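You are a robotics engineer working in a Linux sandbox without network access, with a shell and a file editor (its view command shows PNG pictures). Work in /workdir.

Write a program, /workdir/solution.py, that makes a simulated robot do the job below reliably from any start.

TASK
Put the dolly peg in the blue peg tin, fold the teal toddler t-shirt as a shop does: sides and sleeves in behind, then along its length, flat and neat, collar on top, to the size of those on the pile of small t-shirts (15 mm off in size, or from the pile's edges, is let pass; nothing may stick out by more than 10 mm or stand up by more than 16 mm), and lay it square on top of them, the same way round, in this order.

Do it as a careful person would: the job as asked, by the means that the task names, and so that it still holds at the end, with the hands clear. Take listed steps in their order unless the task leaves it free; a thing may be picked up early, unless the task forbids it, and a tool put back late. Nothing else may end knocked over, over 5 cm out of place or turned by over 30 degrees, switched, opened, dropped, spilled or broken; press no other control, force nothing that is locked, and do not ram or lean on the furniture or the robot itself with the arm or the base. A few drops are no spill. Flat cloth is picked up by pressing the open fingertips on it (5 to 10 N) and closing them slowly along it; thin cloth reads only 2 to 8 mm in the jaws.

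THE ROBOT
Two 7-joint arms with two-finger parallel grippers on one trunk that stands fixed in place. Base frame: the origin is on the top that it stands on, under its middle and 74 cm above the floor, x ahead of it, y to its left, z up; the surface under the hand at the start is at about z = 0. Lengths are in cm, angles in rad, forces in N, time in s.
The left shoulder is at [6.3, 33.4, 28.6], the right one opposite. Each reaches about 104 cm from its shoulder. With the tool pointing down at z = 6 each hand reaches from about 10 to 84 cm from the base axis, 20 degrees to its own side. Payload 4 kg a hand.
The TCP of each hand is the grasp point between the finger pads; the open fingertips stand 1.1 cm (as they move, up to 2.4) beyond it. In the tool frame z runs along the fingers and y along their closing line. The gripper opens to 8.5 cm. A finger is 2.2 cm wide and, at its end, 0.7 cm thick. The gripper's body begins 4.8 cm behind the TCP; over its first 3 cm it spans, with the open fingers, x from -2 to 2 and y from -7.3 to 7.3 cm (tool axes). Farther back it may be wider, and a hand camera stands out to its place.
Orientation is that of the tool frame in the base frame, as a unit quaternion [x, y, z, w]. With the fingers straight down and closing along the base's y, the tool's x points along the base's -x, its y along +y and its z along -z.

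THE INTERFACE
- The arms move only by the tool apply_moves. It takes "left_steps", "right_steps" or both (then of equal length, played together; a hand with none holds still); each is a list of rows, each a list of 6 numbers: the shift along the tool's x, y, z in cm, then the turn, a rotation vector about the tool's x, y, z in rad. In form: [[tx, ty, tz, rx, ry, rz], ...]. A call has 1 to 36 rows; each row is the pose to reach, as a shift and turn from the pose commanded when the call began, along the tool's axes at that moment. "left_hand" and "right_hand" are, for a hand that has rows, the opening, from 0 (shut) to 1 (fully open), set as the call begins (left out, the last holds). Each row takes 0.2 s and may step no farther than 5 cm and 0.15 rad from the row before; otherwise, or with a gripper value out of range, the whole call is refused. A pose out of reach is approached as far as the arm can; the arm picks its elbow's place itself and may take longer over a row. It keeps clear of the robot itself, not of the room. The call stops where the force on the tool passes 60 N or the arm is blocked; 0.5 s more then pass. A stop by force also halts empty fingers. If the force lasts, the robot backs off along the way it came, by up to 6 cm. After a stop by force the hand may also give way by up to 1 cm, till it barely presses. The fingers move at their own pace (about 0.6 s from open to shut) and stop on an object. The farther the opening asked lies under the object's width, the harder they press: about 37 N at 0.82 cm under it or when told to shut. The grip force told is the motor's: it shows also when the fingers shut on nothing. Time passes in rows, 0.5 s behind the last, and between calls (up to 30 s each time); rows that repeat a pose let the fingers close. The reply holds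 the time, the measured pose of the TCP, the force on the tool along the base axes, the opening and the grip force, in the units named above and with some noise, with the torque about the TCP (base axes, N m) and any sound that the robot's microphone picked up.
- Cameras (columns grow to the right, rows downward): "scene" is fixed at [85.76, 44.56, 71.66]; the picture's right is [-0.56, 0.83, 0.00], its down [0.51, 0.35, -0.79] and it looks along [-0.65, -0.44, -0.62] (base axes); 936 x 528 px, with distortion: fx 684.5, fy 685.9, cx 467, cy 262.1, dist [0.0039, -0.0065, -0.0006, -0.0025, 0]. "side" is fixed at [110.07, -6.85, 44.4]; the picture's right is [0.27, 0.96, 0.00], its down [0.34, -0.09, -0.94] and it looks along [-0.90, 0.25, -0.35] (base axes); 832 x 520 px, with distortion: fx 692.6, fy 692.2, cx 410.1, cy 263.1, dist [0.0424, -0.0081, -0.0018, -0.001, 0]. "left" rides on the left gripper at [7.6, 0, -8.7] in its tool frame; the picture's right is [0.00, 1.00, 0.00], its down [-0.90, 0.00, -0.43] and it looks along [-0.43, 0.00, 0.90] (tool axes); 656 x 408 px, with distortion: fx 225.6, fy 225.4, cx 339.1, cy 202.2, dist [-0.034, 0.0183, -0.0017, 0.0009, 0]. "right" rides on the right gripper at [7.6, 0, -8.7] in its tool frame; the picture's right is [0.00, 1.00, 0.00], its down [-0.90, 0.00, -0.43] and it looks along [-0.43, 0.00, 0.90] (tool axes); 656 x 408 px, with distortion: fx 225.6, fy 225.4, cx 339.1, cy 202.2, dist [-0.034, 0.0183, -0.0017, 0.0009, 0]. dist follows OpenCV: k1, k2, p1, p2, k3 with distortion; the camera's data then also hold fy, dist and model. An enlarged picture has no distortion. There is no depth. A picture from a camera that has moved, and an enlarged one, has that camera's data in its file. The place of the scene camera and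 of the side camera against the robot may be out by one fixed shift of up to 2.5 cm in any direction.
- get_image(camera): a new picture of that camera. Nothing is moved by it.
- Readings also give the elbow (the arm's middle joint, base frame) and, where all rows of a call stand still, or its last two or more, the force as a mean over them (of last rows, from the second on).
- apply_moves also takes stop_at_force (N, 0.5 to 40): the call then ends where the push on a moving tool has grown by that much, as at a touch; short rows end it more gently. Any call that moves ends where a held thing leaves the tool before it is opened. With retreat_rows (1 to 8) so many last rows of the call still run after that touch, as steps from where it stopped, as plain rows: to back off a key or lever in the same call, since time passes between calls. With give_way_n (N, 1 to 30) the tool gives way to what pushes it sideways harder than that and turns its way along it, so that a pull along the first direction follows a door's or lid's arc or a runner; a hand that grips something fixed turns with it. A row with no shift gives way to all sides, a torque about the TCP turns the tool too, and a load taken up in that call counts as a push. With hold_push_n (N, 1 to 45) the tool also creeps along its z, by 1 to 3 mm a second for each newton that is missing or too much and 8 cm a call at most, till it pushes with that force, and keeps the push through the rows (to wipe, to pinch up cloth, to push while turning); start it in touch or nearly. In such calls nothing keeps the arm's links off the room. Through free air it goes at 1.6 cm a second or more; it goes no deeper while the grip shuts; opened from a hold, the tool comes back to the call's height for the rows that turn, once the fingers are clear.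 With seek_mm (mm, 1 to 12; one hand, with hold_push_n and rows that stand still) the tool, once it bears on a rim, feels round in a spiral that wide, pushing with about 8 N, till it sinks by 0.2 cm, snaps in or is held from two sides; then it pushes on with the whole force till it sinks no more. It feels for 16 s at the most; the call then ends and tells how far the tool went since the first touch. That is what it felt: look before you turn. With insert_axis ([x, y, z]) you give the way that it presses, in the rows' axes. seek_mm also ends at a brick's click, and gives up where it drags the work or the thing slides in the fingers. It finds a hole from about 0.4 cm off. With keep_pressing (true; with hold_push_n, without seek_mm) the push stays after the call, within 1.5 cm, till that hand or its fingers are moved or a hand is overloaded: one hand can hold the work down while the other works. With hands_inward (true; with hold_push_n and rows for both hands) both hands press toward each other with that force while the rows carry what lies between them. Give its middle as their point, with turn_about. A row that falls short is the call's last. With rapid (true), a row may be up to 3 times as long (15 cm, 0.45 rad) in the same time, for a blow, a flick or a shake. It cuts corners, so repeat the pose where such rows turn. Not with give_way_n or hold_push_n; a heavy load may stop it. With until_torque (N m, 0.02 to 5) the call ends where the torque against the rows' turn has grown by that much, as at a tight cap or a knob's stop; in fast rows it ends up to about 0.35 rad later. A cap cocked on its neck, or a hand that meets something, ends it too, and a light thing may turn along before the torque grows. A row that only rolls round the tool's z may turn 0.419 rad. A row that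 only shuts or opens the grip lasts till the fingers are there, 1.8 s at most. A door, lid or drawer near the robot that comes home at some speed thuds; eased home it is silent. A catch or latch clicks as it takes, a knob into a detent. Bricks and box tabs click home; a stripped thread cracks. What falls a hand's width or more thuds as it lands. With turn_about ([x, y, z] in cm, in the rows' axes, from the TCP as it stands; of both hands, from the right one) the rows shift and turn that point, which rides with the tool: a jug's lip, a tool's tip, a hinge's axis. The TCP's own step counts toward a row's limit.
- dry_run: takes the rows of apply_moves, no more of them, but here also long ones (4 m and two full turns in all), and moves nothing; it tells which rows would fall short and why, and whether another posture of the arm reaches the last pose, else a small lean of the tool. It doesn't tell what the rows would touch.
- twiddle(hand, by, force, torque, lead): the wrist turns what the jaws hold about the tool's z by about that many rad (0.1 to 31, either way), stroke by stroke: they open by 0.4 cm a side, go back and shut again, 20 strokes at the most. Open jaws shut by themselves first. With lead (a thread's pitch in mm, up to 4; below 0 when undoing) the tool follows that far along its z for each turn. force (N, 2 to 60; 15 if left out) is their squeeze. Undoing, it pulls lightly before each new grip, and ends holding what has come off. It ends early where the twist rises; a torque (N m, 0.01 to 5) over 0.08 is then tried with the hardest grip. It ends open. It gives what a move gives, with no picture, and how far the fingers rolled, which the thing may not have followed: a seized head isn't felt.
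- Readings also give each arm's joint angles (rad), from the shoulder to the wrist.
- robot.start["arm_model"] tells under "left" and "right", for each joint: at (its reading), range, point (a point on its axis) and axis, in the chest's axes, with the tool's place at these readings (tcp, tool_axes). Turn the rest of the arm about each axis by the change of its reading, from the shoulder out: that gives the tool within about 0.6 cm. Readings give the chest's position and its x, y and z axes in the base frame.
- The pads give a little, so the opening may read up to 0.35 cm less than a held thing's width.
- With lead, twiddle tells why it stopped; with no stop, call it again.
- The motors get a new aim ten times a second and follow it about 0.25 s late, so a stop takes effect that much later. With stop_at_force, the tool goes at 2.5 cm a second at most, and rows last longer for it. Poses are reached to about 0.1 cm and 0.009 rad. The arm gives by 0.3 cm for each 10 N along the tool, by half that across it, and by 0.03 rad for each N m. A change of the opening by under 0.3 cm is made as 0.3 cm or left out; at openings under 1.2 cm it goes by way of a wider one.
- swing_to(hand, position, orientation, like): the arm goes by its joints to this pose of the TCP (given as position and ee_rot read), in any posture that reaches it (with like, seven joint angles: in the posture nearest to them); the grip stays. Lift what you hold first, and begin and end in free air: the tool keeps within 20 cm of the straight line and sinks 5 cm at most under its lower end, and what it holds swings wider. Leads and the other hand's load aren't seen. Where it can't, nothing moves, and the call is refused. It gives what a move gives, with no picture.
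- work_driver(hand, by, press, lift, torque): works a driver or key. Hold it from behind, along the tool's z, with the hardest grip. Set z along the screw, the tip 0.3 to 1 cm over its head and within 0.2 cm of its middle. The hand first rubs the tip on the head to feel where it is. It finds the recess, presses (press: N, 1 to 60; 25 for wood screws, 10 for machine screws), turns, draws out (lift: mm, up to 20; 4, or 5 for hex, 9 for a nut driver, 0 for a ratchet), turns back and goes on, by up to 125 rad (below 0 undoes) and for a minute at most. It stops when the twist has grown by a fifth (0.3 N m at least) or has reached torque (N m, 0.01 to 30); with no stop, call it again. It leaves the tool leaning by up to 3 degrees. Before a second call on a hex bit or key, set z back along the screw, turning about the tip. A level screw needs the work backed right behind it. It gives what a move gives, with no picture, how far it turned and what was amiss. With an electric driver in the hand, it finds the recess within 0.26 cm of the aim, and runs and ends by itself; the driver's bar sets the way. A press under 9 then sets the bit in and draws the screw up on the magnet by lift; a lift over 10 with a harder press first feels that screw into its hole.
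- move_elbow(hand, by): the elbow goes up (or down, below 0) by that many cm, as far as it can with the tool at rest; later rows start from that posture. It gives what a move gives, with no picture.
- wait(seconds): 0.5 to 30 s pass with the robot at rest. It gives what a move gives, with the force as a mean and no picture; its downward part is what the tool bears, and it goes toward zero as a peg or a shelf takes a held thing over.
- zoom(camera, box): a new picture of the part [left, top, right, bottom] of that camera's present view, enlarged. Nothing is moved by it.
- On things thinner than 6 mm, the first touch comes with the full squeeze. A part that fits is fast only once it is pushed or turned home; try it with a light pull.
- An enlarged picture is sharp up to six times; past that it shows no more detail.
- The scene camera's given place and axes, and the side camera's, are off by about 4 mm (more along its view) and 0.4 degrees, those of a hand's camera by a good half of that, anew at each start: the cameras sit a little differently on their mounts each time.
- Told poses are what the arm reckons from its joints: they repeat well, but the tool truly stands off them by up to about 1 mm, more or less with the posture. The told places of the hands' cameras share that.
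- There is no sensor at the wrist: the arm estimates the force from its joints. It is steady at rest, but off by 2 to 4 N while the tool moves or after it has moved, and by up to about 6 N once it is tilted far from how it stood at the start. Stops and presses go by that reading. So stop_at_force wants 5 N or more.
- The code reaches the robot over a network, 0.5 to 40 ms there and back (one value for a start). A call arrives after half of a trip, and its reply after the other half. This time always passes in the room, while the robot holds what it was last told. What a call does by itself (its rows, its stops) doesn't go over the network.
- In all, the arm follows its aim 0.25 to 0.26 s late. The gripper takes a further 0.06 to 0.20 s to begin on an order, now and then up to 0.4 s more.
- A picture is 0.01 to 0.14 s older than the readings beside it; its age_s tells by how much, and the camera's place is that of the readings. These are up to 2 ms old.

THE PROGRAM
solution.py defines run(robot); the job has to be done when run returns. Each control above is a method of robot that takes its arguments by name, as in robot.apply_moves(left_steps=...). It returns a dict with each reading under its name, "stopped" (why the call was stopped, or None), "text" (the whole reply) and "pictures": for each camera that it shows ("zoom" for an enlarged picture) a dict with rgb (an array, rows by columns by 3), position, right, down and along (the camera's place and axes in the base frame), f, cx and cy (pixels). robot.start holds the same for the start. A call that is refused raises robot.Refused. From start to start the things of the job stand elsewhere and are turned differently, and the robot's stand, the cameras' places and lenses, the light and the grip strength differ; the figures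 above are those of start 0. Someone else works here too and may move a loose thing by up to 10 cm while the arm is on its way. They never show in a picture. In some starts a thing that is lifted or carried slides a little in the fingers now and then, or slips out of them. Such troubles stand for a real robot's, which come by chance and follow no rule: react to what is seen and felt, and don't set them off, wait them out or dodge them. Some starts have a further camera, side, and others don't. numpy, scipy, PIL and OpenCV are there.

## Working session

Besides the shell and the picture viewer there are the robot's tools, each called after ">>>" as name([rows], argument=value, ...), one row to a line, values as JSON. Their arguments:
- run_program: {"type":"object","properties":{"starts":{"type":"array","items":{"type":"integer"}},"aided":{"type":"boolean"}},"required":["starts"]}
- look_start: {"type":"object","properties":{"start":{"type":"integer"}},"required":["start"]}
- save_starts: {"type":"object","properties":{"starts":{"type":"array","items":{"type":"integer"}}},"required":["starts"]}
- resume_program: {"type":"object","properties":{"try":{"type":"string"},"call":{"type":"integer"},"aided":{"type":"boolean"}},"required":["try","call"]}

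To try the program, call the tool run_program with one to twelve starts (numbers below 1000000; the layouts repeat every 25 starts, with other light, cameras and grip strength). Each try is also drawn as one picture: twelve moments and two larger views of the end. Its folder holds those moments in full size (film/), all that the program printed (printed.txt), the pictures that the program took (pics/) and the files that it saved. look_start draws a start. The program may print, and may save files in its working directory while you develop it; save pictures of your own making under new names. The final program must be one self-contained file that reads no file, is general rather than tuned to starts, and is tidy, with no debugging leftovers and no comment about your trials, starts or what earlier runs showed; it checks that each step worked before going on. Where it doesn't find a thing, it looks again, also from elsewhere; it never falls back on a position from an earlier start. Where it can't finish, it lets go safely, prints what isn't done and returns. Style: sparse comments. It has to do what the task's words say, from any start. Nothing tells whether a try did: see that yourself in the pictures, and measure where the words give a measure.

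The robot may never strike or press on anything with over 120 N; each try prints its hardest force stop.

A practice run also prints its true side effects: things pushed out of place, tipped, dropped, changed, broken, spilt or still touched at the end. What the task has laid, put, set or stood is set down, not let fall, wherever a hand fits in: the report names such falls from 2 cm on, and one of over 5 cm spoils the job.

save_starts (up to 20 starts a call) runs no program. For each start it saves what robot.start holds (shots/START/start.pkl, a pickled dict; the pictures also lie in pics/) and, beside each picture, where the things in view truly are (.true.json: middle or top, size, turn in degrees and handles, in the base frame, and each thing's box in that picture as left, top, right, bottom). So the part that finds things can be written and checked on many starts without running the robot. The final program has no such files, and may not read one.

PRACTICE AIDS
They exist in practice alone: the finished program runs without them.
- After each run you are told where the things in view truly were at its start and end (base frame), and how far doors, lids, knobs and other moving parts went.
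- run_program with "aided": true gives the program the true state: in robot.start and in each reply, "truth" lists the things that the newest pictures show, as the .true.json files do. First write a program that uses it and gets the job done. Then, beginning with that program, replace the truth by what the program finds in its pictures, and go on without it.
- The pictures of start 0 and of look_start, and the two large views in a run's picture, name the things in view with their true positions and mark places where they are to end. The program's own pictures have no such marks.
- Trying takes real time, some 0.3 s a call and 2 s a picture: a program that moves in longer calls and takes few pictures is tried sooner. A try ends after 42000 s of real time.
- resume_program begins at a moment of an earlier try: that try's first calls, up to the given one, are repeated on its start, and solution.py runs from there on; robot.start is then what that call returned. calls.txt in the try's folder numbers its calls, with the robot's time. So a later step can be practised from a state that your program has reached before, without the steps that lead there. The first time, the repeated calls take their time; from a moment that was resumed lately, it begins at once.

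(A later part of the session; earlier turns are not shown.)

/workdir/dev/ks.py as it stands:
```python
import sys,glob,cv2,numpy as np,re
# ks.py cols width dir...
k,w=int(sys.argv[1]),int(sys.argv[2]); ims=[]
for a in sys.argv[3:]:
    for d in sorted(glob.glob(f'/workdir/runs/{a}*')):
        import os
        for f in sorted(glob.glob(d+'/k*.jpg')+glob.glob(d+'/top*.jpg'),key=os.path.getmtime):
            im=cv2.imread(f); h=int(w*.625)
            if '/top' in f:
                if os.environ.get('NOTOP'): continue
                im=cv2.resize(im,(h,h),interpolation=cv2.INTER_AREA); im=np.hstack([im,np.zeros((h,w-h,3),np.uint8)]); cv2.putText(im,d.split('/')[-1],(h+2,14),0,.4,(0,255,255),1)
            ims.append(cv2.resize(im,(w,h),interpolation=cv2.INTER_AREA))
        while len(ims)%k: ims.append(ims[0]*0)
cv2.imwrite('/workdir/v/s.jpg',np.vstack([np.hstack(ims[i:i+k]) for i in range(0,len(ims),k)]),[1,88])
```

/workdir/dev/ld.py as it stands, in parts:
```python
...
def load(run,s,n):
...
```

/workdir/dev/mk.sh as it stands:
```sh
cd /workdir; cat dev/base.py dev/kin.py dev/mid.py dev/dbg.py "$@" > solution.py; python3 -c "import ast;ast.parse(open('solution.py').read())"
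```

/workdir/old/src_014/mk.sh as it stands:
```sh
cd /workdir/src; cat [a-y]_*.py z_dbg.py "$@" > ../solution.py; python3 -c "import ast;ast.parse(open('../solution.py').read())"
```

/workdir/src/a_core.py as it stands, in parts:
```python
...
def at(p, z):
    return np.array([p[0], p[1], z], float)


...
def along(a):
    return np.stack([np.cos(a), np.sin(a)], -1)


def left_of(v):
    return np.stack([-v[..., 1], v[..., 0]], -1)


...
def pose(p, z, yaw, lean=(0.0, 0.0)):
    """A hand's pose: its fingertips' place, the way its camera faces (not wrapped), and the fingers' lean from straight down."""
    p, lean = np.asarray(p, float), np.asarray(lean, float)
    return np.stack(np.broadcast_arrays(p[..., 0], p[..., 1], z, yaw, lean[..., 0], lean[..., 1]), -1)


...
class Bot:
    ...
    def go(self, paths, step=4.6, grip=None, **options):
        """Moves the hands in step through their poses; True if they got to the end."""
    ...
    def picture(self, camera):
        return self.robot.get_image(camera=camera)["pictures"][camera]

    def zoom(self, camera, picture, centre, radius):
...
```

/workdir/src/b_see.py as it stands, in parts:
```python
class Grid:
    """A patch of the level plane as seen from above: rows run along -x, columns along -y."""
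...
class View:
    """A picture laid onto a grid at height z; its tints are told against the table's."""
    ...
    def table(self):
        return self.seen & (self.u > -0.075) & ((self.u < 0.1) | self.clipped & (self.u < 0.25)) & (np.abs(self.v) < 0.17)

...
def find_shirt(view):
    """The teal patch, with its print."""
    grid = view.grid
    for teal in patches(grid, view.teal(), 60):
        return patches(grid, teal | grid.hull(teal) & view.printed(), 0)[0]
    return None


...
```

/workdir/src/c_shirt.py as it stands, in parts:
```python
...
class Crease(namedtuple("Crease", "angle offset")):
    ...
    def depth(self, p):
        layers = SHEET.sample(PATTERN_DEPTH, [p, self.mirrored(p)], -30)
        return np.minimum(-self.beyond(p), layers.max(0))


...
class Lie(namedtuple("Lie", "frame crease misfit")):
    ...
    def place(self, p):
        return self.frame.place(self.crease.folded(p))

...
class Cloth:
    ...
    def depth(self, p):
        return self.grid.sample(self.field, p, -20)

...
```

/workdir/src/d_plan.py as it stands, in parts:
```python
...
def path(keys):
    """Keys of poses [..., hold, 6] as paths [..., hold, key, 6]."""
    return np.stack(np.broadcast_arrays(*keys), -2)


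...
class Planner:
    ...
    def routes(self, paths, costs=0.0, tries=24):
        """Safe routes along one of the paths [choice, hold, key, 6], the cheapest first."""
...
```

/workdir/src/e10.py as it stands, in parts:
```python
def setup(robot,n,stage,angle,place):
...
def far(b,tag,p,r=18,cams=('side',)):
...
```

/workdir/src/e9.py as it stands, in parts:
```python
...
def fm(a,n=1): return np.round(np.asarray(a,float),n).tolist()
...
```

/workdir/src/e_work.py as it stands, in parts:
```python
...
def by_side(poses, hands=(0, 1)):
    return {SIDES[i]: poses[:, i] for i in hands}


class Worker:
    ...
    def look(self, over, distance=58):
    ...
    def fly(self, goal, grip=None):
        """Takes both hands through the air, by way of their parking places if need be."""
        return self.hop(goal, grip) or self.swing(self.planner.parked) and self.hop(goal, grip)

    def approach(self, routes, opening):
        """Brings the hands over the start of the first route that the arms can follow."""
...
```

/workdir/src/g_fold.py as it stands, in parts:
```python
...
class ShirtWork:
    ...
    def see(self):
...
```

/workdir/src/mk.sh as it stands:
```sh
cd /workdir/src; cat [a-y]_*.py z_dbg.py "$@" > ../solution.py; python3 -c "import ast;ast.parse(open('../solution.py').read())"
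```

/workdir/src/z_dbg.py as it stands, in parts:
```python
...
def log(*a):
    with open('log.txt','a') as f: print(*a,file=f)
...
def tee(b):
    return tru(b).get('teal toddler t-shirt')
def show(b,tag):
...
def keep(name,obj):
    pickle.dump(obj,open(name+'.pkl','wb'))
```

```bash
cd /workdir; cat > src/x2.txt <<'E'
SLACK=3.5
def stereo(W,tag,centre):
    b=W.bot; shot=W.look(centre,45); s=shot.camera; pics=[b.zoom(s,shot.picture,centre,15)]
    q=b.cmd[s].copy()
    for d in (left_of(along(q[3]))*7,-left_of(along(q[3]))*7):
        b.go({s:[q+pose(d,0,0)]}); pics.append(b.zoom(s,b.picture(s),centre,15))
    keep('st_'+tag,dict(pics=pics,colour=W.colours[s],truth=b.last.get('truth')))
def pats(W,f,floor,pts,low,opening,turn=math.pi/2):
    keys=[]
    for p in pts:
        P=f.place([p]); keys+=[pose(P,z,np.array([f.angle+turn+math.pi/2])) for z in (floor+6,floor+low,floor+6)]
    route=W.approach(W.planner.routes(path(keys)),opening); b=W.bot
    if not route: log('no route'); return
    (s,P),=by_side(route.poses,route.hands).items()
    for i,p in enumerate(pts):
        b.go({s:[P[3*i],P[3*i+1],P[3*i+1]]}); F=b.last[s+'_ft_force']; log('pat',p,s,fm(P[3*i+1],2),F,tee(b)['top_z'])
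        b.go({s:[P[3*i+2]]})
    W.fly(W.planner.parked)
def experiment(robot):
    W,S=setup(robot,337,'stacked',31,(29,-31)); b=W.bot; f=S.pile.frame
    stereo(W,'a',f.centre); show(b,'a'); far(b,'a',at(f.centre,5),14,('side','scene'))
    pats(W,f,4.1,[(x,-8) for x in (-6,-3.6,3.6,6)],0.8,4)
    stereo(W,'b',f.centre); show(b,'b'); far(b,'b',at(f.centre,5),14,('side','scene'))
    pats(W,f,4.1,[(x,y) for y in (-5.5,) for x in (-6,-3.6,3.6,6)],0.8,4)
    stereo(W,'c',f.centre); show(b,'c'); far(b,'c',at(f.centre,5),14,('side','scene'))
    pats(W,f,4.1,[(x,y) for y in (-9,) for x in (-6,-3.6,3.6,6)],0.2,4)
    stereo(W,'d',f.centre); show(b,'d'); far(b,'d',at(f.centre,5),14,('side','scene'))
    c=S.see()
E
sh src/mk.sh e9.py e10.py x2.txt
```

```text
(no output)
```

>>> resume_program(try="024_start337", call=181, aided=true)

```text
start 337: the program ran to its end; ended at 438 s after 92 calls; force stops 0; side effects: none; picture: runs/026_start337/film.png
truly, at the start (base frame, cm): dolly peg middle [47.3, -39.7, 0.8], turned -67.0 degrees; peg tin top [59.9, -29.5, 0.4], turned -115.0 degrees; teal toddler t-shirt middle [38.8, -4.7, 2.3], its own corners (two of the hem, then the upper outer ends) [[30.9, -9.2, 0.2], [39.3, -12.7, 1.5], [46.7, -11.5, 1.1], [32.5, 4.0, 0.1]], the middle of its top edge [50.1, -4.8, 1.5], 24% lying open; folded red t-shirt middle [29.1, -31.1, 3.0], turned -59.0 degrees; folded cream t-shirt middle [29.8, -31.5, 1.0], turned -61.0 degrees; blue peg tin middle [59.9, -29.5, 1.8], turned -115.0 degrees
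truly, at the end (base frame, cm): dolly peg middle [59.8, -29.5, 1.2], turned -116.0 degrees; peg tin top [59.9, -29.5, 0.4], turned -115.0 degrees; teal toddler t-shirt middle [26.3, -33.0, 5.0], its own corners (two of the hem, then the upper outer ends) [[26.3, -20.4, 4.4], [35.8, -36.4, 4.8], [24.7, -29.1, 5.8], [30.6, -29.0, 4.9]], the middle of its top edge [37.9, -30.2, 4.2], 35% lying open; brown carton back top flap middle [43.4, 56.5, 1.1], turned to 0.0 degrees (shut 90.0, open 0.0); brown carton right top flap middle [43.0, 53.0, 0.4], turned to -0.0 degrees (shut 90.0, open 0.0); brown carton back wall middle [34.5, 56.5, 1.1], turned to 178.0 degrees (shut 90.0, open 0.0); brown carton right wall middle [34.5, 53.0, 0.4], turned to 2.0 degrees (shut 90.0, open 0.0); green tape gun middle [37.9, 34.2, 2.9], turned 5.0 degrees; brown carton right bottom flap middle [26.0, 53.0, 0.4], turned to -0.0 degrees (shut 90.0, open 0.0); brown carton back bottom flap middle [25.6, 56.5, 1.1], turned to 0.0 degrees (shut 90.0, open 0.0); brown carton front top flap middle [43.4, 71.5, 0.2], turned to 0.0 degrees (shut 90.0, open 0.0); brown carton left top flap middle [43.0, 75.0, 0.8], turned to 0.0 degrees (shut 90.0, open 0.0); brown carton left wall middle [34.5, 75.0, 0.8], turned to 2.0 degrees (shut 90.0, open 0.0); brown carton left bottom flap middle [26.0, 75.0, 0.8], turned to 0.0 degrees (shut 90.0, open 0.0)
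truly, parts that move: brown carton back top flap turns from 90 (shut) to 0 (open) degrees: 0 at the start, 0 to 0 on the way, 0 at the end; brown carton right top flap turns from 90 (shut) to 0 (open) degrees: -0 at the start, -0 to -0 on the way, -0 at the end; brown carton back wall turns from 90 (shut) to 0 (open) degrees: 178 at the start, 178 to 178 on the way, 178 at the end; brown carton right wall turns from 90 (shut) to 0 (open) degrees: 2 at the start, 2 to 2 on the way, 2 at the end; brown carton right bottom flap turns from 90 (shut) to 0 (open) degrees: -0 at the start, -0 to -0 on the way, -0 at the end; brown carton back bottom flap turns from 90 (shut) to 0 (open) degrees: 0 at the start, 0 to 0 on the way, 0 at the end; brown carton front top flap turns from 90 (shut) to 0 (open) degrees: 0 at the start, 0 to 0 on the way, 0 at the end; brown carton left top flap turns from 90 (shut) to 0 (open) degrees: 0 at the start, 0 to 0 on the way, 0 at the end
```

```bash
cd /workdir; grep -v joints runs/026_start337/log.txt | cut -c1-200 | sed -E 's/\| l .*//' ; cat > dev/stereo.py <<'E'
import sys,pickle,glob; import numpy as np,cv2,math
exec(''.join(open(f).read() for f in sorted(glob.glob('/workdir/src/[a-c]_*.py'))))
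def heights(pics,centre,col,zs,half=14):
    g=Grid(centre,half,12); cost=[]
    for z in zs:
        ims=[np.log(View(p,g,z,col).rgb[...,1]+2) for p in pics]
        hp=[cv2.GaussianBlur(i,(0,0),0.8)-cv2.GaussianBlur(i,(0,0),4) for i in ims]
        hp=[h/np.sqrt(cv2.GaussianBlur(h*h,(0,0),6)+1e-6) for h in hp]
        cost.append(sum(cv2.GaussianBlur(a*b,(0,0),5) for a,b in itertools.combinations(hp,2))/math.comb(len(hp),2))
    cost=np.array(cost); return g,zs[cost.argmax(0)],cost.max(0)
rows=[]
for f in sys.argv[1:]:
    d=pickle.load(open(f,'rb')); c=np.array([29,-31.1]); zs=np.arange(-1,9,0.1)
    g,h,q=heights(d['pics'],c,d['colour'],zs); v=View(d['pics'][0],g,6,d['colour']); m=find_shirt(v); inner=g.depth(m)>0.7
    print(f,[p['rgb'].shape for p in d['pics']][0],'table',np.median(h[v.table()]).round(2),'pct',np.percentile(h[inner],[5,25,50,75,95,99]).round(1),'q',np.percentile(q[inner],[5,50]).round(2),[t['top_z'] for t in d['truth'] or [] if 'teal' in t['name']])
    col=cv2.applyColorMap(np.clip((h-4)/4.2*255,0,255).astype(np.uint8),cv2.COLORMAP_JET)
    rows.append(np.vstack([np.clip(v.rgb,0,255).astype(np.uint8)[...,::-1],col,cv2.cvtColor(np.clip(q*255,0,255).astype(np.uint8),cv2.COLOR_GRAY2BGR)]))
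cv2.imwrite('/workdir/v/t.jpg',np.hstack(rows),[1,90])
E
python3 dev/stereo.py runs/026_start337/st_*.pkl; NOTOP=1 python3 dev/ks.py 4 480 026
```

```text
variant None
[  259r 324.2s] a  
        tee [[26.9,-20.4,4.5],[36.1,-36.2,4.8],[25.3,-29.0,5.8],[31.2,-28.8,4.9]] neck [38.7,-30.1,4.2] top 8.0 open 0.34
   swing right [46.0, -51.0, 26.0, 2.7, 0.0, 0.0] True
pat (-6, -8) left [19.02, -30.08, 4.9, 3.68, -0.01, -0.01] [-0.2, -0.1, -0.1] 8.0
pat (-3.6, -8) left [20.26, -32.14, 4.9, 3.68, 0.01, -0.07] [0.2, -0.9, 1.5] 8.0
pat (3.6, -8) left [23.96, -38.31, 4.9, 3.68, 0.02, -0.12] [0.6, 0.8, 1.1] 7.8
pat (6, -8) left [25.2, -40.37, 4.9, 3.68, 0.03, -0.19] [-0.7, -0.1, 2.0] 7.7
[  350r 366.8s] b  
        tee [[26.9,-20.4,4.5],[36.1,-36.2,4.8],[25.2,-29.0,5.8],[31.2,-28.8,4.9]] neck [38.7,-30.1,4.2] top 7.8 open 0.34
pat (-6, -5.5) left [21.17, -28.8, 4.9, 3.68, -0.0, -0.0] [0.0, -1.2, 0.2] 7.8
pat (-3.6, -5.5) left [22.4, -30.85, 4.9, 3.68, -0.01, -0.02] [0.5, 0.4, 0.3] 7.8
pat (3.6, -5.5) left [26.11, -37.03, 4.9, 3.68, 0.0, -0.11] [0.1, 1.1, 1.0] 7.5
pat (6, -5.5) left [27.34, -39.09, 4.9, 3.68, 0.02, -0.18] [-0.4, 0.5, 2.4] 7.2
[  436r 400.0s] c  
        tee [[26.8,-20.4,4.5],[36.1,-36.2,4.7],[25.2,-28.9,5.8],[31.1,-28.8,4.9]] neck [38.5,-30.1,4.2] top 7.4 open 0.35
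pat (-6, -9) left [18.17, -30.6, 4.3, 3.68, -0.03, -0.02] [-1.2, 0.4, 3.4] 7.4
pat (-3.6, -9) left [19.4, -32.65, 4.3, 3.68, 0.01, -0.1] [-0.1, 1.0, 5.5] 7.4
pat (3.6, -9) left [23.11, -38.83, 4.3, 3.68, 0.02, -0.13] [-0.4, 1.2, 5.0] 7.4
pat (6, -9) left [24.34, -40.89, 4.3, 3.68, 0.03, -0.2] [-1.1, 0.9, 6.1] 7.2
[  540r 434.1s] d  
        tee [[26.3,-20.4,4.4],[35.8,-36.4,4.8],[24.7,-29.1,5.8],[30.6,-29.0,4.9]] neck [37.9,-30.2,4.2] top 7.3 open 0.35
[  545r 437.8s] SEE 1 stacked  
        tee [[26.3,-20.4,4.4],[35.8,-36.4,4.8],[24.7,-29.1,5.8],[30.6,-29.0,4.9]] neck [37.9,-30.2,4.2] top 7.3 open 0.35
        area 389 print 64 block [28.2, -31.4] 31.7 size [19.7, 21.2] ragged 1.0 | true centre [26.3, -33.0, 5.0] size None yaw None
        corners vs pile [[-1.3, -0.1], [0.7, 0.2], [0.9, -1.5], [-1.0, -1.8]]
end 545
runs/026_start337/st_a.pkl (412, 656, 3) table 4.2 pct [4.4 5.6 6.4 7.  7.8 8.9] q [0.37 0.73] [8.0]
runs/026_start337/st_b.pkl (412, 656, 3) table 4.4 pct [4.5 5.5 6.3 6.8 7.6 8.9] q [0.36 0.77] [7.8]
runs/026_start337/st_c.pkl (412, 656, 3) table 3.9 pct [4.2 5.3 6.  6.4 7.5 8.9] q [0.36 0.76] [7.4]
runs/026_start337/st_d.pkl (412, 656, 3) table 4.2 pct [4.4 5.4 6.1 6.5 7.2 8.9] q [0.33 0.8 ] [7.3]
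```

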